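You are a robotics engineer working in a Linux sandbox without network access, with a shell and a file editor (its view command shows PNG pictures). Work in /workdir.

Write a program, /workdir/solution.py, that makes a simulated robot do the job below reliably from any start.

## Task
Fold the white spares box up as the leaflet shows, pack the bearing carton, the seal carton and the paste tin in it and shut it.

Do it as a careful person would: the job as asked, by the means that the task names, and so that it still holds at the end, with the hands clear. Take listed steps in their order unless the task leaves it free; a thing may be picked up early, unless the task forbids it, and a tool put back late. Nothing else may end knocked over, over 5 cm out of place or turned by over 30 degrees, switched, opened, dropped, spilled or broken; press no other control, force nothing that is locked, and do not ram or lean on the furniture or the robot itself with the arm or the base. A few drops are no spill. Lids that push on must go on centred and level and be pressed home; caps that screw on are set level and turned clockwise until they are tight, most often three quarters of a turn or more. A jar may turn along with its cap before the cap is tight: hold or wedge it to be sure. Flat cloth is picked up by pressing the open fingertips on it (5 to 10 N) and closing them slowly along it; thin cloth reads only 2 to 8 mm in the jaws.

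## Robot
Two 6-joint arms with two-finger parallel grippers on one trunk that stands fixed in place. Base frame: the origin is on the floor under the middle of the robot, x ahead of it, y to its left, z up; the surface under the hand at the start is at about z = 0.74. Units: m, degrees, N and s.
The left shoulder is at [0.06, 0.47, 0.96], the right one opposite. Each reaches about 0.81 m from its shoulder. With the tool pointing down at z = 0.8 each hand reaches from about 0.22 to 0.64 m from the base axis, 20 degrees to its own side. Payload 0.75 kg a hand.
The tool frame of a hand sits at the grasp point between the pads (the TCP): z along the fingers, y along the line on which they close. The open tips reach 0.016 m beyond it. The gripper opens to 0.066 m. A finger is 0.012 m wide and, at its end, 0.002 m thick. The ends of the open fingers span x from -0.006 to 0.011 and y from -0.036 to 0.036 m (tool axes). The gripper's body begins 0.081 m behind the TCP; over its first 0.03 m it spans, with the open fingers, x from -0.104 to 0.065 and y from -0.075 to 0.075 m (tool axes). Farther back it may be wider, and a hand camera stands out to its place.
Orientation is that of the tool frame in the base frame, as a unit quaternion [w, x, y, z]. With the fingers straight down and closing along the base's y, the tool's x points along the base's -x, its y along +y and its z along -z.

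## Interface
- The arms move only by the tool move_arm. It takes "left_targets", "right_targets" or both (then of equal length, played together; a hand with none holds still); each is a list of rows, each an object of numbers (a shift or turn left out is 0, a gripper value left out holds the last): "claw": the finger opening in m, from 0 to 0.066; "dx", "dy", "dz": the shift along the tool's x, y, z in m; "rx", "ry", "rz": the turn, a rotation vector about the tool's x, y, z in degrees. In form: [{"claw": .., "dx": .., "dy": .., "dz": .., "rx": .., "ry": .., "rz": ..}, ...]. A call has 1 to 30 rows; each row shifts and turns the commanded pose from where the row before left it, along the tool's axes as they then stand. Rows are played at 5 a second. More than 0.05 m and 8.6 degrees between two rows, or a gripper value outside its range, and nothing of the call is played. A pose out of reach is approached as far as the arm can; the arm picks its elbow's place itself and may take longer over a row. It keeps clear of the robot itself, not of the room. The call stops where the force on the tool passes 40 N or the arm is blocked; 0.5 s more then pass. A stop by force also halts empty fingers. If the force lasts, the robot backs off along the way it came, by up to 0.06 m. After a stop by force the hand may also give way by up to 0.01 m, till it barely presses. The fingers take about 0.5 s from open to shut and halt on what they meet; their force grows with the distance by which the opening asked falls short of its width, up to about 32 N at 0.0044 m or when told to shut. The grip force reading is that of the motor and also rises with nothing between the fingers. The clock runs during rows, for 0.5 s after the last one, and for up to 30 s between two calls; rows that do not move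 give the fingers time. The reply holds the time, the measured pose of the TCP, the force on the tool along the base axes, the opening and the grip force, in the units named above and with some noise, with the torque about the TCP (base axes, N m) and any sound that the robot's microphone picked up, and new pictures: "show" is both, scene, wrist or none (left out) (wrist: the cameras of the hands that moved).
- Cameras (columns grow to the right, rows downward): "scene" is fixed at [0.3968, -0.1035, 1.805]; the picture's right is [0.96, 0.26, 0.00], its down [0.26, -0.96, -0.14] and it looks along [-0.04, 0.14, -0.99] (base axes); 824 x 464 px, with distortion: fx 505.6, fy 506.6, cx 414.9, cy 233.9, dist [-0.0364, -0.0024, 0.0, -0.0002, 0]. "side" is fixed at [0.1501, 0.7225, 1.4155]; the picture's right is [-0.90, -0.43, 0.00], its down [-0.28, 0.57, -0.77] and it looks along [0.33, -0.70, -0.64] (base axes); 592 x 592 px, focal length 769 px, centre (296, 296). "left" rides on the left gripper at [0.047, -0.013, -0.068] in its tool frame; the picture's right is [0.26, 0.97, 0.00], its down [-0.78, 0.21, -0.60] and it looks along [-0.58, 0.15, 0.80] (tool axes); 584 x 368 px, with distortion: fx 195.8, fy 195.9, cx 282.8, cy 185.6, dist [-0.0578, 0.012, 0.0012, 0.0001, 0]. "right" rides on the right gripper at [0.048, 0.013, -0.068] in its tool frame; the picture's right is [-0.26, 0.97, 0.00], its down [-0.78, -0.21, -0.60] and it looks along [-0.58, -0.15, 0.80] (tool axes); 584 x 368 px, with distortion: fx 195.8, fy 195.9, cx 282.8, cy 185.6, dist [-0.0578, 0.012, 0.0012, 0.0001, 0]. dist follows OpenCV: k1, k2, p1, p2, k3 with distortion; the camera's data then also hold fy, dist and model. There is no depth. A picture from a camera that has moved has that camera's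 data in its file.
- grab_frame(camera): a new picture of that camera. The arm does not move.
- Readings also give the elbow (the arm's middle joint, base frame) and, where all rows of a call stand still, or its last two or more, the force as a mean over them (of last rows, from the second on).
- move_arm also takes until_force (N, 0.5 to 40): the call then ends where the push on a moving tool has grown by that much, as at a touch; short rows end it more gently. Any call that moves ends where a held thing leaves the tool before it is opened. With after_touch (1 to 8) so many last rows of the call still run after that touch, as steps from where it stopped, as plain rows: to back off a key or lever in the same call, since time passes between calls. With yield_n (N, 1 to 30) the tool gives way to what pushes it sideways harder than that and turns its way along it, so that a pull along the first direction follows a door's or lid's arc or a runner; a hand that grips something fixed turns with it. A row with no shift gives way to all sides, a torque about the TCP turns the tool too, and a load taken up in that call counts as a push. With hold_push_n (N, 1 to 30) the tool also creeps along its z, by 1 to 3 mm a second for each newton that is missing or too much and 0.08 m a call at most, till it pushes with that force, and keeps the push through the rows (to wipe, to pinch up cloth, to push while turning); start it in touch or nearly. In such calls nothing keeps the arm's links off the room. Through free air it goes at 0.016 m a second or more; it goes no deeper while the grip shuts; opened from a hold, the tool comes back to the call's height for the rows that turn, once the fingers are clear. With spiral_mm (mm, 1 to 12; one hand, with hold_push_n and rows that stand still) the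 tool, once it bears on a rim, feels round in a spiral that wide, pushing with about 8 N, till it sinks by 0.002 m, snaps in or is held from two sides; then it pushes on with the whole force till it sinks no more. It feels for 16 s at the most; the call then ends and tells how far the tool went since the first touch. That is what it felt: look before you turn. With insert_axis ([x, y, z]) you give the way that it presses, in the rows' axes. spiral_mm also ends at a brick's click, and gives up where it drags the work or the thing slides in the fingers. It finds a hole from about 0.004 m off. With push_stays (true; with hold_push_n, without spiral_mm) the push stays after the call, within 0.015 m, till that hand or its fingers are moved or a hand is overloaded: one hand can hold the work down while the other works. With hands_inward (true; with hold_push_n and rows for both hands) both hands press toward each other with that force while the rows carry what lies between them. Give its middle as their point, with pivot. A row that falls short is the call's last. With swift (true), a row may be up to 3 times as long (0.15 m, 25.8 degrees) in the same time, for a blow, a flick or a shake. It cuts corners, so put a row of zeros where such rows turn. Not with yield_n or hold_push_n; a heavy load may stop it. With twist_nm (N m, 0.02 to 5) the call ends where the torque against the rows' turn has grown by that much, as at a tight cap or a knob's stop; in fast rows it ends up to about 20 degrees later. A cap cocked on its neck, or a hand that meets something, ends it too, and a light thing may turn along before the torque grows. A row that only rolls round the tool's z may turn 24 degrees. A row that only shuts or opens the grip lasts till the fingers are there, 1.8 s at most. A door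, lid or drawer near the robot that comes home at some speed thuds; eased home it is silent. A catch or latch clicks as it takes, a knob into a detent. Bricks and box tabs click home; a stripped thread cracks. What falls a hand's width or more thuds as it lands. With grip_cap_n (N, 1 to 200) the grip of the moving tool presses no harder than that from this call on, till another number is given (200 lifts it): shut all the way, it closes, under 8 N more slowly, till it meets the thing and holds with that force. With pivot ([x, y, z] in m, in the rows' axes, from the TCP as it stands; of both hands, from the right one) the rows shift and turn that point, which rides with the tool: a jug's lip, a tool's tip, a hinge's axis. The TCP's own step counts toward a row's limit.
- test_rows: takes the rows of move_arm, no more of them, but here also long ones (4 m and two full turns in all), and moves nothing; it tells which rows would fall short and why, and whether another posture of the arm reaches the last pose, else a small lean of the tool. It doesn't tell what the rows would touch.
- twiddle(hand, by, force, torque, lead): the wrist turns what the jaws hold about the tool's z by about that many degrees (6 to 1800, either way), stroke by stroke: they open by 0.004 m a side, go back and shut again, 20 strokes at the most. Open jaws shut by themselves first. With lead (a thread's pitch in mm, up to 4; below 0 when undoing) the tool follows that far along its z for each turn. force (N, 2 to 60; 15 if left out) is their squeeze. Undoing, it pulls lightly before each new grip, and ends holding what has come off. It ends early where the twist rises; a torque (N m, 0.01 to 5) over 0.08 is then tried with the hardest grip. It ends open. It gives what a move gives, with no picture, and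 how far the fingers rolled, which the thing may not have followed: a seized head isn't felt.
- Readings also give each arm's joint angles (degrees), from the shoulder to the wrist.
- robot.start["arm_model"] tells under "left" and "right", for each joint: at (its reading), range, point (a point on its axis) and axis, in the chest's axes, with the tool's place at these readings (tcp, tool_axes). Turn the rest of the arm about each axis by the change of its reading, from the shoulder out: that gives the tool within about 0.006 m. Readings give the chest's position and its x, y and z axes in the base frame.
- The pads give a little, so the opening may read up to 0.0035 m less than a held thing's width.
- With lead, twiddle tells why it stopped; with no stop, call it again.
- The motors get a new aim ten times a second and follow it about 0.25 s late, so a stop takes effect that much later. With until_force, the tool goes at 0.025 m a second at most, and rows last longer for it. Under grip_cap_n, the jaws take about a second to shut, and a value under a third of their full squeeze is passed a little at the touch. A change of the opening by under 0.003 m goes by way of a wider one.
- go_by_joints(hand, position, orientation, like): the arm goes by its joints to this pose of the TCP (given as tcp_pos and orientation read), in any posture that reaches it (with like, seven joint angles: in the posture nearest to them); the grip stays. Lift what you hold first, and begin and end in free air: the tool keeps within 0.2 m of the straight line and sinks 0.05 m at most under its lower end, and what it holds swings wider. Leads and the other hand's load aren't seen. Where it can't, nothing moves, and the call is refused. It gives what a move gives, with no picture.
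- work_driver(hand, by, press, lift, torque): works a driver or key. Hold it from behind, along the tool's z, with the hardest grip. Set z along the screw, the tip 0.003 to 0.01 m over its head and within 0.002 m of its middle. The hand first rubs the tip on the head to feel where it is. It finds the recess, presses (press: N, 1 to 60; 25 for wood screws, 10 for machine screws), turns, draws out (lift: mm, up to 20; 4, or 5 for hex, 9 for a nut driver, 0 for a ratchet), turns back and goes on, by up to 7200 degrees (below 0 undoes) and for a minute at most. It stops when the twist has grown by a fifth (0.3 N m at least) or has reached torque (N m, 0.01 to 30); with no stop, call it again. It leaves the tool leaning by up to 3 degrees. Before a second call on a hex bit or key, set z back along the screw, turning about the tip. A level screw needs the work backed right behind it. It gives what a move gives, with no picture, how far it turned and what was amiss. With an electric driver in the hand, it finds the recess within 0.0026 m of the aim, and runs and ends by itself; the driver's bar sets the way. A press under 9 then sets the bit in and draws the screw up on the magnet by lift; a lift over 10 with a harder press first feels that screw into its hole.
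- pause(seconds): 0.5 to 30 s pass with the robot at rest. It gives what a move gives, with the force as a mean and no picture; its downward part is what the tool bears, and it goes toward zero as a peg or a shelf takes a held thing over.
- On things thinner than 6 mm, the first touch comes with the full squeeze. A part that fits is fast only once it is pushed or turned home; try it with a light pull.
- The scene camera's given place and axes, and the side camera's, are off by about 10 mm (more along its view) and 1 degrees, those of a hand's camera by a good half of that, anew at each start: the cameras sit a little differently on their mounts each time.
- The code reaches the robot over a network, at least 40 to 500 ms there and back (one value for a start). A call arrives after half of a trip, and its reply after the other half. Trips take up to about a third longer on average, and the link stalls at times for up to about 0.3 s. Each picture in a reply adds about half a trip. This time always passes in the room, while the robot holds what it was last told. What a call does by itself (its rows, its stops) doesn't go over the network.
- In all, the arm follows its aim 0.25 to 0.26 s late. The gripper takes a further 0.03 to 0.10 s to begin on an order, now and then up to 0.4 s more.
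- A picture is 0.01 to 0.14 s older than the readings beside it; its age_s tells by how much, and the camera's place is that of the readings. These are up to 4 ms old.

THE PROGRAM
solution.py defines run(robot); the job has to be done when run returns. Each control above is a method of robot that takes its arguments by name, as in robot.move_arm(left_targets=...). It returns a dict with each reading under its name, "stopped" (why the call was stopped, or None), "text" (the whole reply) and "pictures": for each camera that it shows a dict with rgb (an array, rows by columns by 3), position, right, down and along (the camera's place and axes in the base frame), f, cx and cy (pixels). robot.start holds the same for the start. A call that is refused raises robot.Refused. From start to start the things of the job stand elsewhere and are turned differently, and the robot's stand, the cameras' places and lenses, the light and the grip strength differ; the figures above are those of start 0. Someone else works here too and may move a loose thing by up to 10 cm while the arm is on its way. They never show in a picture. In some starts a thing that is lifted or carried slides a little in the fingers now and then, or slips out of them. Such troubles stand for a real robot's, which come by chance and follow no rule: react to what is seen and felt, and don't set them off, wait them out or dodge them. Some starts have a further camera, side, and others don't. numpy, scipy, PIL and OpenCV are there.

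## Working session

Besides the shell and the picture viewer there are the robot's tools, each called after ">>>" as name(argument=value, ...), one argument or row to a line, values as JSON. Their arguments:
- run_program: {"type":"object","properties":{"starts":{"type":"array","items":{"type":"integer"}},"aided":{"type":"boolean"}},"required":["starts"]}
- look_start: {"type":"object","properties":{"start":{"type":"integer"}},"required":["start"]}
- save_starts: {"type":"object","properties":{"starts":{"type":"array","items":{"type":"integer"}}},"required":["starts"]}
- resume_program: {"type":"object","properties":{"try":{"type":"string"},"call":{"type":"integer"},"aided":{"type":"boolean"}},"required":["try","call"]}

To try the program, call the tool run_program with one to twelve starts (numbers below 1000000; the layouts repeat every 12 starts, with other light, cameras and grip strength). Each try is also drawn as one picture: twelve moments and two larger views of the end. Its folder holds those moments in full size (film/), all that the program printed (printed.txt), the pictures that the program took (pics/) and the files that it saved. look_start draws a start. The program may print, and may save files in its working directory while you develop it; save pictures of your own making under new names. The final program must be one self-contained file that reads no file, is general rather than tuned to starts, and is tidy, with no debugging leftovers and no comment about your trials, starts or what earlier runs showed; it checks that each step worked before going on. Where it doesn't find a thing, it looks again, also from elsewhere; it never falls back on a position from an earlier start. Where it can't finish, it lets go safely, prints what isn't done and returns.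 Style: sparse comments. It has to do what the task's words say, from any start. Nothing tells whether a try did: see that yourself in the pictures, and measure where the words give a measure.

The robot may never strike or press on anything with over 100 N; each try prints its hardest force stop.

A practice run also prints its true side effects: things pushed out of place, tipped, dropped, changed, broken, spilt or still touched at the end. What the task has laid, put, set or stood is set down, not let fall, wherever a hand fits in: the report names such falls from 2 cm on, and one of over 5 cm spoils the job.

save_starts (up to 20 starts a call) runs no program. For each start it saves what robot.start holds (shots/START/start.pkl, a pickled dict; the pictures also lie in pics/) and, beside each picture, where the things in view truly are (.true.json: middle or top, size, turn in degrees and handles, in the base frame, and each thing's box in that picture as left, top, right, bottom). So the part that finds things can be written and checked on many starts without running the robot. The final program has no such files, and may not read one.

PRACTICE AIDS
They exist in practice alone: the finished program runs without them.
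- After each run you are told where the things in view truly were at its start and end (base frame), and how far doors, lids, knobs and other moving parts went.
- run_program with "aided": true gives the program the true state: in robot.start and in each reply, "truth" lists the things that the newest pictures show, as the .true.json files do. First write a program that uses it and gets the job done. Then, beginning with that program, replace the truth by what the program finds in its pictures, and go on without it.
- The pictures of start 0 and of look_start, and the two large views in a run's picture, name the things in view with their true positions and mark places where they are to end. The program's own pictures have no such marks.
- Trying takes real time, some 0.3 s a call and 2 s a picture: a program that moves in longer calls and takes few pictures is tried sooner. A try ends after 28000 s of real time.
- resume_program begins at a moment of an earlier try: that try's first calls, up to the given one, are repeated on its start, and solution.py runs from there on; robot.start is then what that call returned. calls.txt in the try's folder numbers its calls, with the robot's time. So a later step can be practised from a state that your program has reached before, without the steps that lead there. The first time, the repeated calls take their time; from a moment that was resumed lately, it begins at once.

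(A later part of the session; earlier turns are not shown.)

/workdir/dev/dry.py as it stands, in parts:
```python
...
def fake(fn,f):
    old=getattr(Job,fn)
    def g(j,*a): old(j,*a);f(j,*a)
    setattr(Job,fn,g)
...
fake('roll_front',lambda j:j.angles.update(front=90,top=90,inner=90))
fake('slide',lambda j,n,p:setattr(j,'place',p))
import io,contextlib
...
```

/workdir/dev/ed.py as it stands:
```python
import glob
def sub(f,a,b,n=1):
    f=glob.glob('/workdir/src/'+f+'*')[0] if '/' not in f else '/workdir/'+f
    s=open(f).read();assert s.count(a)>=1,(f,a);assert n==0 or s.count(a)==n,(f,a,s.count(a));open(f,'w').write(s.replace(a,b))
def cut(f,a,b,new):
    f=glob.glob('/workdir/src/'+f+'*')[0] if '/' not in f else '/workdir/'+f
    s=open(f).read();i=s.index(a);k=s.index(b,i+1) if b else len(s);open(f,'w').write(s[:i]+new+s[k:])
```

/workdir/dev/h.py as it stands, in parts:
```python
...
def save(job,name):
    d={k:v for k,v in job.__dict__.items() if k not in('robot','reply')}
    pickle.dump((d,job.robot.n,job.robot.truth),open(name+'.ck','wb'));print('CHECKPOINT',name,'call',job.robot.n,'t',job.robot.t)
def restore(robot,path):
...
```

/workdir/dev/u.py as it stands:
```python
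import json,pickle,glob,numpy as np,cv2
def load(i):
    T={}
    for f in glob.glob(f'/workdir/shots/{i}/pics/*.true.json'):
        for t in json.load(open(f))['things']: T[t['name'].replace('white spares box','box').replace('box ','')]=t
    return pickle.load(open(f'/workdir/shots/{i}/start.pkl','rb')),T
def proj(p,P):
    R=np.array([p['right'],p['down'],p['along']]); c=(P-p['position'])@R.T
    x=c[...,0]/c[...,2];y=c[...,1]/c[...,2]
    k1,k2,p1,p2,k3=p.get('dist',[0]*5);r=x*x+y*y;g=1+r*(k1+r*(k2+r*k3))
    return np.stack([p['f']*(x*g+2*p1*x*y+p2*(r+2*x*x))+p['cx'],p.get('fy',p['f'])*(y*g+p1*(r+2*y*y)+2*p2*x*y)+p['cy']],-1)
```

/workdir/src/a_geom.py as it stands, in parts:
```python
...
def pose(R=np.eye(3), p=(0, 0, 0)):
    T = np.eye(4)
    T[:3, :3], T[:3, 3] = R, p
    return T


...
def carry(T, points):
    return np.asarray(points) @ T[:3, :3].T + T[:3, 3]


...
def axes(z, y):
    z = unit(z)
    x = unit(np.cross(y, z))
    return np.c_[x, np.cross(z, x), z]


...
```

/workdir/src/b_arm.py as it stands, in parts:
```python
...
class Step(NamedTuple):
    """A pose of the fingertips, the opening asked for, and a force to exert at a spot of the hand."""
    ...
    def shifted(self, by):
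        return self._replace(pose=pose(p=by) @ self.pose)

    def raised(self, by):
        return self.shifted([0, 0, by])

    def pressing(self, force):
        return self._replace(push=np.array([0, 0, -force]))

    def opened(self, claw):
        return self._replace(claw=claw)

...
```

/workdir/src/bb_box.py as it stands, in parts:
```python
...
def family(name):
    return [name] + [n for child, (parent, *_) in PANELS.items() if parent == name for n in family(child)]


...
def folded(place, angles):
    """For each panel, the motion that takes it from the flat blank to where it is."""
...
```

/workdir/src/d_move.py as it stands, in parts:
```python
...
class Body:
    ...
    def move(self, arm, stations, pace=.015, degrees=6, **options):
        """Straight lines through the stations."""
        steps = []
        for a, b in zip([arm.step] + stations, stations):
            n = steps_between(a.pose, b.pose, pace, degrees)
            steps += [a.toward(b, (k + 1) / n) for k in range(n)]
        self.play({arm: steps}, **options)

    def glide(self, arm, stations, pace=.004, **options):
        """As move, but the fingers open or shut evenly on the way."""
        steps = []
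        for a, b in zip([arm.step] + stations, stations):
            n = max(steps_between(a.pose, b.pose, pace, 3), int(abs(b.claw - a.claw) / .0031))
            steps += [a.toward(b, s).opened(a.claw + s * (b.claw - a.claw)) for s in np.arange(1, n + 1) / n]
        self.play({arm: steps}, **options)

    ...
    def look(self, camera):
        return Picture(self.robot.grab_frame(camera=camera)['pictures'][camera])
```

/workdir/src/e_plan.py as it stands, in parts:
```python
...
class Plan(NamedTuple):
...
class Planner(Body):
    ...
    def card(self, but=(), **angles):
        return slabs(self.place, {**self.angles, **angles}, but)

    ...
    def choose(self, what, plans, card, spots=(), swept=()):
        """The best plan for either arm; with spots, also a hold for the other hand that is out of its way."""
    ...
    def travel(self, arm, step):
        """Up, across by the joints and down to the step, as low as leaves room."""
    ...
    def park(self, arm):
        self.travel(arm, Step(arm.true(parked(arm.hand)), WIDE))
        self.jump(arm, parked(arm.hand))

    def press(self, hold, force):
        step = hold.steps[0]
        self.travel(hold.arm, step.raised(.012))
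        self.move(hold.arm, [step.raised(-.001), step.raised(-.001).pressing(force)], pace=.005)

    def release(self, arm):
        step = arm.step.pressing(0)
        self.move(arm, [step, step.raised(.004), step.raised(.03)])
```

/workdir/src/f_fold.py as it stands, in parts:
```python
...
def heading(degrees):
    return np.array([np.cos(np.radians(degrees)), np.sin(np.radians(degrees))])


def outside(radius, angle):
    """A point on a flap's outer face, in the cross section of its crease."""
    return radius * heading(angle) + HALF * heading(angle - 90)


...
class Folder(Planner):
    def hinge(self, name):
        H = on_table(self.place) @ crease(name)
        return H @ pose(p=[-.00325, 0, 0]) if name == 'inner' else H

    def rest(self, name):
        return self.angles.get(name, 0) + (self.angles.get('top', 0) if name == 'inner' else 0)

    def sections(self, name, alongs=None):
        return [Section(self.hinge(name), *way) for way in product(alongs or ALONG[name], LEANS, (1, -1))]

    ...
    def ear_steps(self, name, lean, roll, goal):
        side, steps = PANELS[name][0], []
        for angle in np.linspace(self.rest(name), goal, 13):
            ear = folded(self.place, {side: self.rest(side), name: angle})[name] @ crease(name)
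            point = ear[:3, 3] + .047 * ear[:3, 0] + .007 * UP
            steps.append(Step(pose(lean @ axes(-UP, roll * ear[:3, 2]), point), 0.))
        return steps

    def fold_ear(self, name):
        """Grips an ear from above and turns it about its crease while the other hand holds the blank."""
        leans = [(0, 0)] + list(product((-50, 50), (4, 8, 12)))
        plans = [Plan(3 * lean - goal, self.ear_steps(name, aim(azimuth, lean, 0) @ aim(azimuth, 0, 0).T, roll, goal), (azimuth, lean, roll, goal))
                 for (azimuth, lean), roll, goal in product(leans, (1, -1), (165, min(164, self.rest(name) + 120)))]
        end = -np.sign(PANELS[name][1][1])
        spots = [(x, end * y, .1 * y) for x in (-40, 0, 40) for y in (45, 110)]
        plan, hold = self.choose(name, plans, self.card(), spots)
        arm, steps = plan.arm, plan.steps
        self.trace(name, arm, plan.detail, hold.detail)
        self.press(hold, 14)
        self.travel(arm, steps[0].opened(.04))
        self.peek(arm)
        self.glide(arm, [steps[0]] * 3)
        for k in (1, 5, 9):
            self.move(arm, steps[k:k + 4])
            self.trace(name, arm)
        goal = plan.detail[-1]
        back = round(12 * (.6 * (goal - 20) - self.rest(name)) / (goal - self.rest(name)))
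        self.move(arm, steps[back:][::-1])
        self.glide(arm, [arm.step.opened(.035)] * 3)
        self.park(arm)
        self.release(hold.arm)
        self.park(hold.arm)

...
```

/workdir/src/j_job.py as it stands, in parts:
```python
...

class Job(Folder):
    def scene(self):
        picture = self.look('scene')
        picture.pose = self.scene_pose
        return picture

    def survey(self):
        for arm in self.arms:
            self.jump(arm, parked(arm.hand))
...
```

```bash
cd /workdir
cat > src/g_lid.py <<'E'
# ---------------------------------------------------------------- the lid

def on_lid(back, lid, radius):
    return 51.5 * heading(back) + outside(radius, back + lid)


def lid_steps(section, path):
    return [section.step(on_lid(back, lid, radius), tilt, push=force * heading(back + lid + 90))
            for back, lid, radius, tilt, force in path]


class Closer(Folder):
    def raise_lid(self):
        """Lifts the lid by its tuck so that it stays off the table, then gets under it and stands it up."""
        def steps(s, top):
            lift = [s.step(on_lid(.58 * a, .42 * a, 152.5) + 30 * heading(a + self.rest('tuck') - .2 * a), .8 * a + 2)
                    for a in np.linspace(self.rest('back') + self.rest('lid'), top, 5)]
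            wedge = [s.step(point, -36) for point in ((228, 60), (228, 4), (184, 4))]
            return lift + wedge + lid_steps(s, (
                (12, 8, 130, -40, 0), (26, 18, 128, -46, 0), (42, 30, 125, -48, 1), (54, 38, 110, -48, 1),
                (64, 34, 72, -48, 2), (78, 30, 48, -48, 2), (87, 38, 46, -42, 3)))

        plans = [Plan(s.cost - top, steps(s, top), (*s[1:], top)) for s in self.sections('back', (0,)) for top in (42, 48)]
        spots = [(x, y, .3 * y + .2 * abs(x)) for x in (-25, 0, 25) for y in (-30, -10, 10, 30)]
        plan, hold = self.choose('lid', plans, self.card(family('back')), spots, self.card(back=88, lid=38))
        arm, steps = plan.arm, plan.steps
        self.trace('lid', arm, plan.detail, hold.detail)
        self.press(hold, 15)
        self.travel(arm, steps[0].opened(.04))
        self.glide(arm, [steps[0]] * 3)
        self.move(arm, steps[1:5], pace=.008)
        self.trace('lid', arm, full=True)
        self.move(arm, steps[3:0:-1], pace=.008)
        self.glide(arm, [steps[1].opened(.04)] * 3)
        self.trace('lid', arm, full=True)
        self.travel(arm, steps[5])
        for k in range(6, 15, 2):
            self.move(arm, steps[k:k + 2], pace=.007)
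            self.trace('lid', arm, full=True)
        self.move(arm, [steps[-2], steps[-3], steps[-6]], pace=.008)
        self.move(arm, [arm.step.shifted(.07 * self.hinge('back')[:3, 0])])
        self.trace('lid', arm, full=True)
        self.park(arm)
        self.release(hold.arm)
        self.park(hold.arm)

    def shut(self):
        """One hand backs the front wall, the other takes the lid over, close to its crease, and presses it home."""
        back, lid = self.rest('back'), self.rest('lid')
        path = ((back - 20, lid, 190, -48, 0), (back - 6, lid, 80, -48, 0), (back + 10, lid + 6, 70, -48, 1),
                (74, 32, 55, -48, 2), (88, 40, 48, -40, 3), (90, 52, 52, -30, 3), (90, 65, 62, -20, 3),
                (90, 76, 80, -20, 3), (90, 88, 100, -20, 4), (90, 90, 125, -25, 6), (90, 90, 125, -25, 14))
        plan, _ = self.choose('lid', [Plan(s.cost, lid_steps(s, path), s) for s in self.sections('back', (0,))],
                              self.card(family('back')))
        stop, _ = self.choose('front wall', [Plan(s.cost, [s.step((15, 35), -42), s.step((3, 35), -42)], s)
                                             for s in self.sections('front', (0,))], self.card())
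        self.trace('lid', plan.arm, plan.detail[1:], stop.detail[1:])
        self.travel(stop.arm, stop.steps[0])
        self.move(stop.arm, stop.steps[1:], pace=.004)
        arm = plan.arm
        self.travel(arm, plan.steps[0])
        for step in plan.steps[1:]:
            self.move(arm, [step], pace=.006)
            self.trace('lid', arm, full=True)
        self.release(arm)
        self.trace('lid', arm, full=True)
        self.move(arm, [arm.step.raised(.03)])
        self.trace('lid', arm, full=True)


E
sed -i 's/class Job(Folder)/class Job(Closer)/' src/j_job.py
cat >> dev/dry.py <<'E'
E
PYTHONPATH=dev python3 - <<'E'
from ed import *
sub('dev/dry.py',"fake('slide'","fake('raise_lid',lambda j:j.angles.update(back=45,lid=15))\nfake('slide'")
E
cat > solution.py <<'E'
import sys; sys.path.insert(0,'/workdir/dev')
from h import *
def run(robot):
    j=restore(robot,'034_start4/flaps')
    j.raise_lid();j.look('side');j.locate()
    save(j,'raised')
    assert j.rest('back')>25
    j.shut()
    save(j,'shut')
E
N=300 python3 dev/dry.py 2>&1| grep -E 'lid|Error|Failed' ; rm -f *.ck
```

```text
648 lid right [  0 -20  -1  42] [   0   10   35  -60 -135]: 
682 lid right [ 0  0 -1] [0 0 1]: 
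```

>>> resume_program(
  try="034_start4",
  call=646,
  aided=true,
)

```text
start 4: the program crashed; ended at 1433 s after 38 calls; force stops 0; side effects: none; picture: runs/035_start4/film.png
truly, at the start (base frame, m): white spares box middle [0.407, -0.038, 0.741], turned -168.0 degrees; bearing carton middle [0.426, 0.224, 0.749], turned -112.0 degrees; white spares box inside top [0.408, -0.04, 0.743], turned -168.0 degrees; seal carton middle [0.584, 0.336, 0.749], turned 152.0 degrees; paste tin middle [0.33, 0.27, 0.749], turned -89.0 degrees; white spares box right side middle [0.297, -0.061, 0.741], turned to 0.0 degrees (shut 90.0, open 0.0); white spares box right front ear middle [0.276, 0.044, 0.741], turned to -0.0 degrees (shut 90.0, open 0.0); white spares box front wall middle [0.385, 0.067, 0.741], turned to -0.0 degrees (shut 90.0, open 0.0); white spares box right back ear middle [0.319, -0.165, 0.741], turned to 0.0 degrees (shut 90.0, open 0.0); white spares box wall top middle [0.379, 0.095, 0.741], turned to -0.0 degrees (shut 90.0, open 0.0); white spares box inner wall middle [0.374, 0.123, 0.741], turned to -0.0 degrees (shut 90.0, open 0.0); white spares box back wall middle [0.429, -0.143, 0.741], turned to -0.0 degrees (shut 90.0, open 0.0); white spares box left side middle [0.517, -0.015, 0.741], turned to 0.0 degrees (shut 90.0, open 0.0); white spares box left front ear middle [0.495, 0.09, 0.741], turned to -0.0 degrees (shut 90.0, open 0.0); white spares box right lid wing middle [0.351, -0.267, 0.741], turned to 0.0 degrees (shut 90.0, open 0.0); white spares box left back ear middle [0.539, -0.119, 0.741], turned to 0.0 degrees (shut 90.0, open 0.0)
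truly, at the end (base frame, m): white spares box middle [0.417, -0.003, 0.741], turned -178.0 degrees; bearing carton middle [0.426, 0.224, 0.749], turned -112.0 degrees; white spares box inside top [0.417, -0.005, 0.743], turned -178.0 degrees; seal carton middle [0.584, 0.336, 0.749], turned 152.0 degrees; paste tin middle [0.33, 0.27, 0.749], turned -89.0 degrees; white spares box lid flap middle [0.423, -0.191, 0.893], turned to 90.9 degrees (shut 90.0, open 0.0); push cap middle [0.4, -0.555, 0.746], turned -90.0 degrees; bumper roller middle [0.355, -0.63, 0.749], turned -90.0 degrees; push cap middle [0.49, -0.555, 0.746], turned -90.0 degrees; axle nut middle [0.445, -0.615, 0.747], turned -90.0 degrees; white spares box right lid wing middle [0.342, -0.159, 0.829], turned to 97.2 degrees (shut 90.0, open 0.0); white spares box lid middle [0.422, -0.172, 0.816], turned to 52.2 degrees (shut 90.0, open 0.0); axle spacer middle [0.355, -0.705, 0.744], turned -90.0 degrees; white spares box left lid wing middle [0.503, -0.155, 0.829], turned to 93.0 degrees (shut 90.0, open 0.0); sealed bearing middle [0.445, -0.69, 0.744], turned -90.0 degrees; drive wheel middle [0.56, -0.65, 0.761], turned -90.0 degrees
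truly, parts that move: white spares box right side turns from 90 (shut) to 0 (open) degrees: 0 at the start, 0 to 89.1 on the way, 89 at the end; white spares box right front ear turns from 90 (shut) to 0 (open) degrees: -0 at the start, -0 to -0 on the way, -0 at the end; white spares box front wall turns from 90 (shut) to 0 (open) degrees: -0 at the start, -0 to 89.5 on the way, 89.5 at the end; white spares box right back ear turns from 90 (shut) to 0 (open) degrees: 0 at the start, 0 to 143.5 on the way, 85.4 at the end; white spares box wall top turns from 90 (shut) to 0 (open) degrees: -0 at the start, -0 to 86.5 on the way, 86 at the end; white spares box inner wall turns from 90 (shut) to 0 (open) degrees: -0 at the start, -0 to 93.3 on the way, 93.2 at the end; white spares box back wall turns from 90 (shut) to 0 (open) degrees: -0 at the start, -0.4 to 9.1 on the way, 8.7 at the end; white spares box left side turns from 90 (shut) to 0 (open) degrees: 0 at the start, 0 to 89.1 on the way, 89 at the end
Traceback (most recent call last):
  File "solution.py", line 7, in run
    assert j.rest('back')>25
           ^^^^^^^^^^^^^^^^^
AssertionError
```

```bash
cd /workdir; dev/m
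```

```text
== /workdir/runs/035_start4
-> shift [-0. 0 0. ] 649 box 414,-12,2 0 t0 Wn=97 Wf=92 K=98
649 lid right [ 0 -20 -1 42] [ 0 10 35 -60 -135]: 
657 box 414,-8,1 1 t0 L=21 Wn=97 Wf=92 K=83 | err [ 0 -0 -2] op 2 g 21 F [-13. -12. -0.]
660 box 414,-8,1 1 t0 L=5 Wn=97 Wf=92 K=89 | err [ 1 -0 0] op 40 g 0 F [10. 6. -3.]
665 box 415,-7,1 1 t0 B?=4 L=5 Wn=97 Wf=92 K=93 | err [ 3 -10 -1] op 0 g 16 F [-10. -11. 5.]
667 box 415,-7,1 1 t0 B?=4 L=25 Wn=97 Wf=92 K=93 | err [ 1 -1 -0] op 0 g 16 F [ 1. -1. -7.]
669 box 415,-7,1 1 t0 B?=4 L=71 Wn=97 Wf=92 K=93 | err [ 1 -0 -0] op 0 g 16 F [-9. -6. 2.]
671 box 415,-7,1 1 t0 B?=4 L=101 Wn=107 Wf=105 K=93 | err [ 3 -0 1] op 0 g 17 F [-8. -6. 5.]
673 box 419,-3,1 1 t0 B?=4 L=108 Wn=108 Wf=106 K=91 | err [ 7 -10 2] op 0 g 16 F [-17. -25. 13.]
676 box 419,-3,1 1 t0 B=9 L=52 Wn=97 Wf?=106 K=90 | err [ 0 0. -0] op 0 g 16 F [ 9. 1. -4.]
-> shift [3. 9. 2.] 684 box 417,-3,1 2 t0 B?=8 L=52 Wn=97 Wf=93 K=90
CHECKPOINT raised call 684 t 1432
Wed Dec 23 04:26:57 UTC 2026
```

```bash
cd /workdir
cat > src/g_lid.py <<'E'
# ---------------------------------------------------------------- the lid

def on_lid(back, lid, radius):
    return 51.5 * heading(back) + outside(radius, back + lid)


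class Closer(Folder):
    def lift_lid(self):
        """Lifts the lid by a wing, so that it springs back to well above the table."""
        plans = []
        for wing, lean, roll in product(('wing-', 'wing+'), (-10, 0, 10), (1, -1)):
            R = rot('z', self.place[2]) @ rot('x', np.radians(lean)) @ axes(-UP, [roll, 0, 0])
            spot = np.array([np.sign(PANELS[wing][1][0]) * 110, -208, HALF]) * MM
            steps = [Step(pose(R, carry(folded(self.place, {**self.angles, 'back': .15 * a, 'lid': a})[wing], spot)), 0.)
                     for a in np.linspace(self.rest('lid'), 44, 6)]
            plans.append(Plan(.5 * lean, steps, (lean, roll)))
        plan, hold = self.choose('lid', plans, self.card(), [(x, y, .3 * y) for x in (-30, 0, 30) for y in (-20, 10, 40)])
        arm, steps = plan.arm, plan.steps
        self.trace('lid', arm, plan.detail, hold.detail)
        self.press(hold, 12)
        self.travel(arm, steps[0].opened(.04))
        self.glide(arm, [steps[0]] * 3)
        self.move(arm, steps, pace=.006)
        self.trace('lid', arm, full=True)
        self.move(arm, steps[:1:-1], pace=.006)
        self.glide(arm, [steps[2].opened(.03)] * 3)
        self.park(arm)
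        self.release(hold.arm)
        self.park(hold.arm)

    def raise_back(self):
        """Gets under the lid, stands it up, and goes on down to the back wall and raises that."""
        def steps(s):
            lid = [(on_lid(*way), tilt, 0, 0) for way, tilt in (((3, 28, 125), -46), ((7, 52, 110), -48), ((9, 64, 70), -48))]
            wall = [(r * heading(a) + [HALF, 0], -48, f, a) for r, a, f in (
                (72, 32, 1), (58, 42, 2), (40, 56, 2), (36, 70, 3), (38, 88, 5))]
            first = (235, max(12, on_lid(0, self.rest('lid'), 120)[1] - 15))
            return [s.step(point, tilt, push=f * heading(a + 90))
                    for point, tilt, f, a in [(first, -42, 0, 0), ((175, first[1]), -42, 0, 0)] + lid + wall]

        plans = [Plan(s.cost, steps(s), s) for s in self.sections('back', (0,))]
        spots = [(x, y, .5 * y + .2 * abs(x)) for x in (-25, 0, 25) for y in (-10, 10, 25)]
        plan, hold = self.choose('back wall', plans, self.card(family('back')), spots, self.card(back=90, lid=38))
        arm, steps = plan.arm, plan.steps
        self.trace('lid', arm, plan.detail[1:], hold.detail)
        self.press(hold, 17)
        self.travel(arm, steps[0])
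        for k in range(1, 10):
            self.move(arm, steps[k:k + 1], pace=.006)
            self.trace('lid', arm, full=True)
        self.move(arm, [s.pressing(0) for s in steps[:-5:-1]] + [plan.detail.step((170, 45), -48)], pace=.008)
        self.park(arm)
        self.release(hold.arm)
        self.park(hold.arm)

    def shut(self):
        """One hand backs the front wall. Of the other, one finger holds the back wall up and one takes the lid over."""
        def steps(s):
            return [s.step(point, tilt, opening, 1, push) for point, tilt, opening, push in (
                ((130, 34), -48, 0, (0, 0)), ((40, 34), -48, 0, (0, 0)), ((14, 36), -48, 0, (-3, 0)), ((3, 40), -48, 0, (-6, 0)),
                ((6, 42), -50, 13, (-6, 0)), ((3, 42), -50, 30, (-6, 0)), ((3, 42), -50, 62, (-6, 0)), ((4, 42), -36, 62, (-5, 0)),
                ((5, 42), -24, 62, (-4, -1)), ((3, 42), -16, 62, (-5, -2)), ((2, 42), -9, 62, (-6, -4)), ((2, 42), -9, 62, (-6, -14)))]

        plan, _ = self.choose('lid', [Plan(s.cost, steps(s), s) for s in self.sections('back', (0,))],
                              self.card(family('back')))
        stop, _ = self.choose('front wall', [Plan(s.cost, [s.step((15, 40), -42), s.step((2, 40), -42)], s)
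                                             for s in self.sections('front', (0,))], self.card())
        self.trace('lid', plan.arm, plan.detail[1:], stop.detail[1:])
        self.travel(stop.arm, stop.steps[0])
        self.move(stop.arm, stop.steps[1:], pace=.004)
        arm = plan.arm
        self.travel(arm, plan.steps[0])
        for step in plan.steps[1:]:
            self.glide(arm, [step], pace=.005)
            self.trace('lid', arm, full=True)
        self.release(arm)
        self.trace('lid', arm, full=True)
        self.move(arm, [arm.step.raised(.06)])
        self.trace('lid', arm, full=True)


E
PYTHONPATH=dev python3 - <<'E'
from ed import *
sub('dev/dry.py',"fake('raise_lid',lambda j:j.angles.update(back=45,lid=15))","fake('raise_back',lambda j:j.angles.update(back=45,lid=33));fake('lift_lid',lambda j:j.angles.update(lid=15))")
E
sed -i "s/j.raise_lid();j.look('side');j.locate()/j.lift_lid();j.locate();j.raise_back();j.look('side');j.locate()/" solution.py
N=300 python3 dev/dry.py 2>&1| grep -E 'lid|Error|Failed' ; rm -f *.ck
```

```text
648 lid right [-10   1] [-30 -20   8   0  90]: 
667 lid right [0 0 1] [   0   10   35  -60 -135]: 
701 lid right [ 0  0 -1] [0 0 1]: 
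```

>>> resume_program(
  try="034_start4",
  call=646,
  aided=true,
)

```text
start 4: the program crashed; ended at 1478 s after 58 calls; force stops 0; side effects: none; picture: runs/036_start4/film.png
truly, at the start (base frame, m): white spares box middle [0.407, -0.038, 0.741], turned -168.0 degrees; bearing carton middle [0.426, 0.224, 0.749], turned -112.0 degrees; white spares box inside top [0.408, -0.04, 0.743], turned -168.0 degrees; seal carton middle [0.584, 0.336, 0.749], turned 152.0 degrees; paste tin middle [0.33, 0.27, 0.749], turned -89.0 degrees; white spares box right side middle [0.297, -0.061, 0.741], turned to 0.0 degrees (shut 90.0, open 0.0); white spares box right front ear middle [0.276, 0.044, 0.741], turned to -0.0 degrees (shut 90.0, open 0.0); white spares box front wall middle [0.385, 0.067, 0.741], turned to -0.0 degrees (shut 90.0, open 0.0); white spares box right back ear middle [0.319, -0.165, 0.741], turned to 0.0 degrees (shut 90.0, open 0.0); white spares box wall top middle [0.379, 0.095, 0.741], turned to -0.0 degrees (shut 90.0, open 0.0); white spares box inner wall middle [0.374, 0.123, 0.741], turned to -0.0 degrees (shut 90.0, open 0.0); white spares box back wall middle [0.429, -0.143, 0.741], turned to -0.0 degrees (shut 90.0, open 0.0); white spares box left side middle [0.517, -0.015, 0.741], turned to 0.0 degrees (shut 90.0, open 0.0); white spares box left front ear middle [0.495, 0.09, 0.741], turned to -0.0 degrees (shut 90.0, open 0.0); white spares box right lid wing middle [0.351, -0.267, 0.741], turned to 0.0 degrees (shut 90.0, open 0.0); white spares box left back ear middle [0.539, -0.119, 0.741], turned to 0.0 degrees (shut 90.0, open 0.0)
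truly, at the end (base frame, m): white spares box middle [0.414, -0.007, 0.741], turned -179.0 degrees; bearing carton middle [0.426, 0.224, 0.749], turned -112.0 degrees; white spares box inside top [0.414, -0.008, 0.743], turned -179.0 degrees; seal carton middle [0.584, 0.336, 0.749], turned 152.0 degrees; paste tin middle [0.33, 0.27, 0.749], turned -89.0 degrees; push cap middle [0.4, -0.555, 0.746], turned -90.0 degrees; white spares box lid flap middle [0.419, -0.292, 0.765], turned to 89.5 degrees (shut 90.0, open 0.0); bumper roller middle [0.355, -0.63, 0.749], turned -90.0 degrees; push cap middle [0.49, -0.555, 0.746], turned -90.0 degrees; axle nut middle [0.445, -0.615, 0.747], turned -90.0 degrees; white spares box right lid wing middle [0.338, -0.22, 0.763], turned to 97.1 degrees (shut 90.0, open 0.0); white spares box lid middle [0.418, -0.216, 0.744], turned to -1.4 degrees (shut 90.0, open 0.0); axle spacer middle [0.355, -0.705, 0.744], turned -90.0 degrees; white spares box left lid wing middle [0.5, -0.218, 0.763], turned to 91.4 degrees (shut 90.0, open 0.0); sealed bearing middle [0.445, -0.69, 0.744], turned -90.0 degrees; drive wheel middle [0.56, -0.65, 0.761], turned -90.0 degrees
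truly, parts that move: white spares box right side turns from 90 (shut) to 0 (open) degrees: 0 at the start, 0 to 89 on the way, 89 at the end; white spares box right front ear turns from 90 (shut) to 0 (open) degrees: -0 at the start, -0 to -0 on the way, -0 at the end; white spares box front wall turns from 90 (shut) to 0 (open) degrees: -0 at the start, -0 to 89.5 on the way, 89.5 at the end; white spares box right back ear turns from 90 (shut) to 0 (open) degrees: 0 at the start, 0 to 84.5 on the way, 84.4 at the end; white spares box wall top turns from 90 (shut) to 0 (open) degrees: -0 at the start, -0 to 85.9 on the way, 85.9 at the end; white spares box inner wall turns from 90 (shut) to 0 (open) degrees: -0 at the start, -0 to 93.3 on the way, 93.3 at the end; white spares box back wall turns from 90 (shut) to 0 (open) degrees: -0 at the start, -0 to 20.4 on the way, 1.8 at the end; white spares box left side turns from 90 (shut) to 0 (open) degrees: 0 at the start, 0 to 89 on the way, 89 at the end
Traceback (most recent call last):
  File "solution.py", line 7, in run
    assert j.rest('back')>25
           ^^^^^^^^^^^^^^^^^
AssertionError
```

```bash
cd /workdir; dev/m
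```

```text
== /workdir/runs/036_start4
-> shift [-0. 0 0. ] 649 box 414,-12,2 0 t0 Wn=97 Wf=92 K=98
649 lid right [-10 1] [-30 -20 8 0 90]: 
658 box 414,-10,1 1 t0 B=20 L=14 Wn?=97 Wf=88 K=98 | err [ 4 -11 -1] op 2 g 21 F [-14. -15. 2.]
-> shift [-0. 1. 0.] 669 box 414,-11,1 0 t0 B?=1 Wn=97 Wf=91 K=98
669 lid right [0 0 1] [ 0 10 35 -60 -135]: 
677 box 414,-7,1 1 t0 B?=2 Wn=97 Wf=91 K=154 | err [ 3 -3. 0] op 0 g 15 F [-5. -5. 6.]
679 box 414,-7,1 1 t0 B?=2 Wn=97 Wf=91 K=98 | err [ 0 -0 -0] op 0 g 15 F [ 8. 1. -7.]
681 box 414,-7,1 1 t0 B=2 Wn=97 Wf?=91 K=98 | err [1 0 0] op 0 g 15 F [-0. -0. -6.]
683 box 414,-7,1 1 t0 B=2 Wn=97 Wf=91 K?=98 | err [ 1 -0 1] op 0 g 15 F [-7. -4. 4.]
685 box 414,-7,1 1 t0 B=2 Wn=97 Wf=91 K?=98 | err [0 1 2] op 0 g 15 F [-6. -5. 4.]
687 box 414,-7,1 1 t0 B=2 Wn=97 Wf=91 K?=98 | err [0 2 2] op 0 g 15 F [-7. -4. 4.]
689 box 414,-7,1 1 t0 B=2 Wn=97 Wf=91 K?=98 | err [0 3 2] op 0 g 15 F [-6. -4. 3.]
691 box 414,-7,1 1 t0 B=2 Wn=97 Wf=91 K?=98 | err [-0 4 3] op 0 g 15 F [-7. -5. 4.]
693 box 414,-7,1 1 t0 B=2 Wn=97 Wf=91 K?=98 | err [-3 6 3] op 0 g 14 F [-6. -5. 4.]
-> shift [-0. 4. 1.] 704 box 414,-7,1 1 t0 B?=1 Wn=97 Wf=91 K=89
CHECKPOINT raised call 704 t 1477
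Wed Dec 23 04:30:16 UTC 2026
```

```bash
cd /workdir; PYTHONPATH=dev python3 - <<'E'
from ed import *
cut('g_','    def lift_lid','    def raise_back','''    def lift_lid(self):
        """Turns the lid up by a wing, so that it springs back to well above the table."""
        def at(angle):
            return folded(self.place, {'lid': angle})['lid']

        plans, rest = [], self.rest('lid') + self.rest('back')
        for m, lean, roll in product((1, -1), (20, 30, 40), (1, -1)):
            grip = pose(rot('x', np.radians(lean)) @ axes(-UP, [roll, 0, 0]), [m * .0815, -.21, .026])
            plans.append(Plan(0, [Step(at(a) @ grip, 0.) for a in np.linspace(rest, 54, 7)] + [Step(at(26) @ grip, 0.)], (m, lean, roll)))
        plan, _ = self.choose('lid', plans, self.card())
        arm, steps = plan.arm, plan.steps
        self.trace('lid', arm, plan.detail)
        self.travel(arm, steps[0].opened(.04))
        self.glide(arm, [steps[0]] * 3)
        self.move(arm, steps[:7], pace=.006)
        self.trace('lid', arm, full=True)
        self.move(arm, steps[5:3:-1] + steps[7:], pace=.006)
        self.glide(arm, [arm.step.opened(.03)] * 3)
        self.move(arm, [arm.step.shifted(-.05 * arm.step.pose[:3, 2])])
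        self.park(arm)

''')
E
sed -i "s/j.lift_lid();j.locate();/j.lift_lid();j.locate();assert j.rest('lid')>12;/" solution.py
N=300 python3 dev/dry.py 2>&1| grep -E 'lid|Error|Failed' ; rm -f *.ck
```

```text
648 lid right [ 1 30  1]: 
658 lid right [0 0 1] [   0   10   35  -60 -135]: 
692 lid right [ 0  0 -1] [0 0 1]: 
```

>>> resume_program(
  try="034_start4",
  call=646,
  aided=true,
)

```text
start 4: the program crashed; ended at 1428 s after 35 calls; force stops 1, the hardest at 40 N; side effects: spares box is still touched; spares box lid is still touched; picture: runs/037_start4/film.png
truly, at the start (base frame, m): white spares box middle [0.407, -0.038, 0.741], turned -168.0 degrees; bearing carton middle [0.426, 0.224, 0.749], turned -112.0 degrees; white spares box inside top [0.408, -0.04, 0.743], turned -168.0 degrees; seal carton middle [0.584, 0.336, 0.749], turned 152.0 degrees; paste tin middle [0.33, 0.27, 0.749], turned -89.0 degrees; white spares box right side middle [0.297, -0.061, 0.741], turned to 0.0 degrees (shut 90.0, open 0.0); white spares box right front ear middle [0.276, 0.044, 0.741], turned to -0.0 degrees (shut 90.0, open 0.0); white spares box front wall middle [0.385, 0.067, 0.741], turned to -0.0 degrees (shut 90.0, open 0.0); white spares box right back ear middle [0.319, -0.165, 0.741], turned to 0.0 degrees (shut 90.0, open 0.0); white spares box wall top middle [0.379, 0.095, 0.741], turned to -0.0 degrees (shut 90.0, open 0.0); white spares box inner wall middle [0.374, 0.123, 0.741], turned to -0.0 degrees (shut 90.0, open 0.0); white spares box back wall middle [0.429, -0.143, 0.741], turned to -0.0 degrees (shut 90.0, open 0.0); white spares box left side middle [0.517, -0.015, 0.741], turned to 0.0 degrees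 (shut 90.0, open 0.0); white spares box left front ear middle [0.495, 0.09, 0.741], turned to -0.0 degrees (shut 90.0, open 0.0); white spares box right lid wing middle [0.351, -0.267, 0.741], turned to 0.0 degrees (shut 90.0, open 0.0); white spares box left back ear middle [0.539, -0.119, 0.741], turned to 0.0 degrees (shut 90.0, open 0.0)
truly, at the end (base frame, m): white spares box middle [0.418, 0.009, 0.741], turned -175.0 degrees; bearing carton middle [0.426, 0.224, 0.749], turned -112.0 degrees; white spares box inside top [0.418, 0.007, 0.743], turned -175.0 degrees; seal carton middle [0.584, 0.336, 0.749], turned 152.0 degrees; paste tin middle [0.33, 0.27, 0.749], turned -89.0 degrees; white spares box lid middle [0.427, -0.107, 0.825], turned to 92.9 degrees (shut 90.0, open 0.0); white spares box back wall middle [0.427, -0.098, 0.746], turned to 9.5 degrees (shut 90.0, open 0.0); white spares box inner wall middle [0.412, 0.083, 0.768], turned to 93.3 degrees (shut 90.0, open 0.0); white spares box front wall middle [0.412, 0.09, 0.767], turned to 89.4 degrees (shut 90.0, open 0.0); white spares box wall top middle [0.412, 0.087, 0.793], turned to 85.9 degrees (shut 90.0, open 0.0); white spares box left side middle [0.505, 0.015, 0.767], turned to 89.0 degrees (shut 90.0, open 0.0); white spares box right side middle [0.332, 0.002, 0.767], turned to 89.0 degrees (shut 90.0, open 0.0); white spares box right lid wing middle [0.347, -0.093, 0.824], turned to 97.0 degrees (shut 90.0, open 0.0); white spares box left back ear middle [0.483, -0.066, 0.767], turned to 86.8 degrees (shut 90.0, open 0.0); white spares box left lid wing middle [0.508, -0.08, 0.824], turned to 87.6 degrees (shut 90.0, open 0.0); white spares box lid flap middle [0.425, -0.071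, 0.892], turned to 98.1 degrees (shut 90.0, open 0.0)
truly, parts that move: white spares box right side turns from 90 (shut) to 0 (open) degrees: 0 at the start, 0 to 89 on the way, 89 at the end; white spares box right front ear turns from 90 (shut) to 0 (open) degrees: -0 at the start, -0 to -0 on the way, -0 at the end; white spares box front wall turns from 90 (shut) to 0 (open) degrees: -0 at the start, -0 to 89.5 on the way, 89.4 at the end; white spares box right back ear turns from 90 (shut) to 0 (open) degrees: 0 at the start, 0 to 88.6 on the way, 87.7 at the end; white spares box wall top turns from 90 (shut) to 0 (open) degrees: -0 at the start, -0 to 85.9 on the way, 85.9 at the end; white spares box inner wall turns from 90 (shut) to 0 (open) degrees: -0 at the start, -0 to 93.3 on the way, 93.3 at the end; white spares box back wall turns from 90 (shut) to 0 (open) degrees: -0 at the start, -0.9 to 13.6 on the way, 9.5 at the end; white spares box left side turns from 90 (shut) to 0 (open) degrees: 0 at the start, 0 to 89 on the way, 89 at the end
Traceback (most recent call last):
  File "solution.py", line 5, in run
    j.lift_lid();j.locate();assert j.rest('lid')>12;j.raise_back();j.look('side');j.locate()
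                                                    ~~~~~~~~~~~~^^
  File "/workdir/src/g_lid.py", line 47, in raise_back
    self.move(arm, steps[k:k + 1], pace=.006)
    ~~~~~~~~~^^^^^^^^^^^^^^^^^^^^^^^^^^^^^^^^
  File "/workdir/src/d_move.py", line 59, in move
    self.play({arm: steps}, **options)
    ~~~~~~~~~^^^^^^^^^^^^^^^^^^^^^^^^^
  File "/workdir/src/d_move.py", line 47, in play
    raise Stopped('an arm was ' + stopped)
h.Stopped: an arm was stopped in row 2 (right hand): the force on the tool passed its limit at 40 N (the readings are from after the stop); the commanded pose is now the measured one
```

```bash
cd /workdir; dev/m
```

```text
== /workdir/runs/037_start4
-> shift [-0. 0 0. ] 649 box 414,-12,2 0 t0 Wn=97 Wf=92 K=98
649 lid right [ 1 30 1]: 
654 box 414,-1,1 0 t0 B=6 L=39 Wn=97 Wf=90 K=98 | err [ 2. -0 0] op 2 g 21 F [-13. -14. 2.]
-> shift [-3. 8. 0.] 660 box 411,-4,2 0 t0 L=12 Wn=97 Wf=87 K=98
660 lid right [0 0 1] [ 0 10 35 -60 -135]: 
668 box 412,2,1 1 t0 L=11 Wn=97 Wf=87 K=98 | err [ 6 -15. -1] op 0 g 16 F [ -9. -18. 6.]
670 box 412,2,1 1 t0 L=29 Wn=97 Wf=87 K=98 | err [ 0 -1 -0] op 0 g 16 F [ 8. 1. -5.]
672 box 412,2,1 2 t0 L=45 Wn=97 Wf=87 K=98 | err [ 2. -1 -0. ] op 0 g 17 F [-0. -1. -6.]
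674 box 413,2,1 2 t0 B=12 L=52 Wn=97 Wf=87 K=98 | err [ 2 -2 0] op 0 g 16 F [-7. -6. 3.]
676 box 413,2,1 2 t0 L=70 Wn=97 Wf=87 K=98 | err [ 5 -1 8] op 0 g 17 F [ -8. -10. 12.]
678 box 413,2,1 2 t0 B=13 L=76 Wn=97 Wf=87 K?=98 | err [ 2 -1 2] op 0 g 16 F [-8. -8. 4.]
680 box 416,6,1 3 t0 B=11 L=92 Wn=97 Wf=87 K?=98 | err [ 8 -11 5] op 0 g 16 F [-14. -27. 17.]
 [681] stopped in row 2 (right hand): the force on the tool passed its limit at 40 N (the readings are from after the stop)
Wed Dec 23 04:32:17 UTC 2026
```

```bash
cd /workdir
PYTHONPATH=dev python3 - <<'E'
from ed import *
sub('f_',"(165, min(164, self.rest(name) + 120))","(169, min(168, self.rest(name) + 120))")
sub('f_',".047 * ear[:3, 0] + .007 * UP",".05 * ear[:3, 0] + .008 * UP")
cut('f_',"        goal = plan.detail[-1]\n","        self.glide(arm, [arm.step.opened(.035)]","""        self.move(arm, steps[-1:] * 8)
        goal = plan.detail[-1]
        back = int(np.ceil(12 * (.6 * goal - self.rest(name)) / (goal - self.rest(name))))
        self.move(arm, steps[back:][::-1])
""")
sub('f_',"for y in (45, 110)]","for y in (45, 110)[:1 if self.rest('front') > 5 else 2]]")
sub('g_',"(20, 30, 40), (1, -1)):","(30, 38, 46), (1, -1)):\n            inward = np.radians(self.rest('wing+' if m > 0 else 'wing-') - 87)")
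sub('g_',"@ axes(-UP, [roll, 0, 0]), [m * .0815, -.21, .026])","@ rot('y', -m * inward) @ axes(-UP, [roll, 0, 0]), [m * (.084 - .025 * inward), -.21, .026])")
sub('g_',"np.linspace(rest, 54, 7)] + [Step(at(26)","np.linspace(rest, 64, 7)] + [Step(at(32)")
sub('g_',"steps[5:3:-1] + steps[7:]","steps[5:3:-1] + steps[7:]")
cut('g_',"            lid = [(on_lid(*way)","        plans = [Plan(s.cost, steps(s), s) for s in self.sections('back', (0,))]\n        spots","""            first = self.rest('back') + self.rest('lid')
            under = min(50, (on_lid(0, first, 152.5)[1] - 4) / heading(65)[1]) * heading(65)
            edge = [on_lid(.12 * (a - first), a - .12 * (a - first), 152.5) - under for a in np.linspace(first, 65, 4)]
            lid = [(point, 0, 0) for point in [edge[0] + [55, 0]] + edge + [on_lid(9, 68, 70)]]
            wall = [(r * heading(a) + [HALF, 0], f, a) for r, a, f in ((72, 32, 1), (58, 42, 2), (40, 56, 2), (36, 70, 3), (38, 88, 5))]
            return [s.step(point, -48, push=f * heading(a + 90)) for point, f, a in lid + wall]

""")
sub('g_',"        for k in range(1, 10):\n            self.move(arm, steps[k:k + 1], pace=.006)","        for k in range(1, 11, 2):\n            self.move(arm, steps[k:k + 2], pace=.006)")
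E
sed -i "s/^    j.lift_lid()/    for n in ('back ear+','back ear-'): j.fold_ear(n);j.look('side');j.locate()\n    save(j,'flaps')\n    j.lift_lid()/" solution.py
N=300 python3 dev/dry.py 2>&1| grep -E 'ear|lid|Error|Failed' ; rm -f *.ck; sed -i 's/Eb.|Ef/Ef/' dev/m
```

```text
648 back ear+ right [ 50   4   1 169] [-40  45  22  60   0]: 0 o0 e0,0,0 F0 | 0 o0 e0,0,0 F0 | 0 o0 e0,0,0 F0 | 
    for n in ('back ear+','back ear-'): j.fold_ear(n);j.look('side');j.locate()
  File "/workdir/src/f_fold.py", line 166, in fold_ear
    raise Failed(f'no arm can get at the {what}')
h.Failed: no arm can get at the back ear-
```

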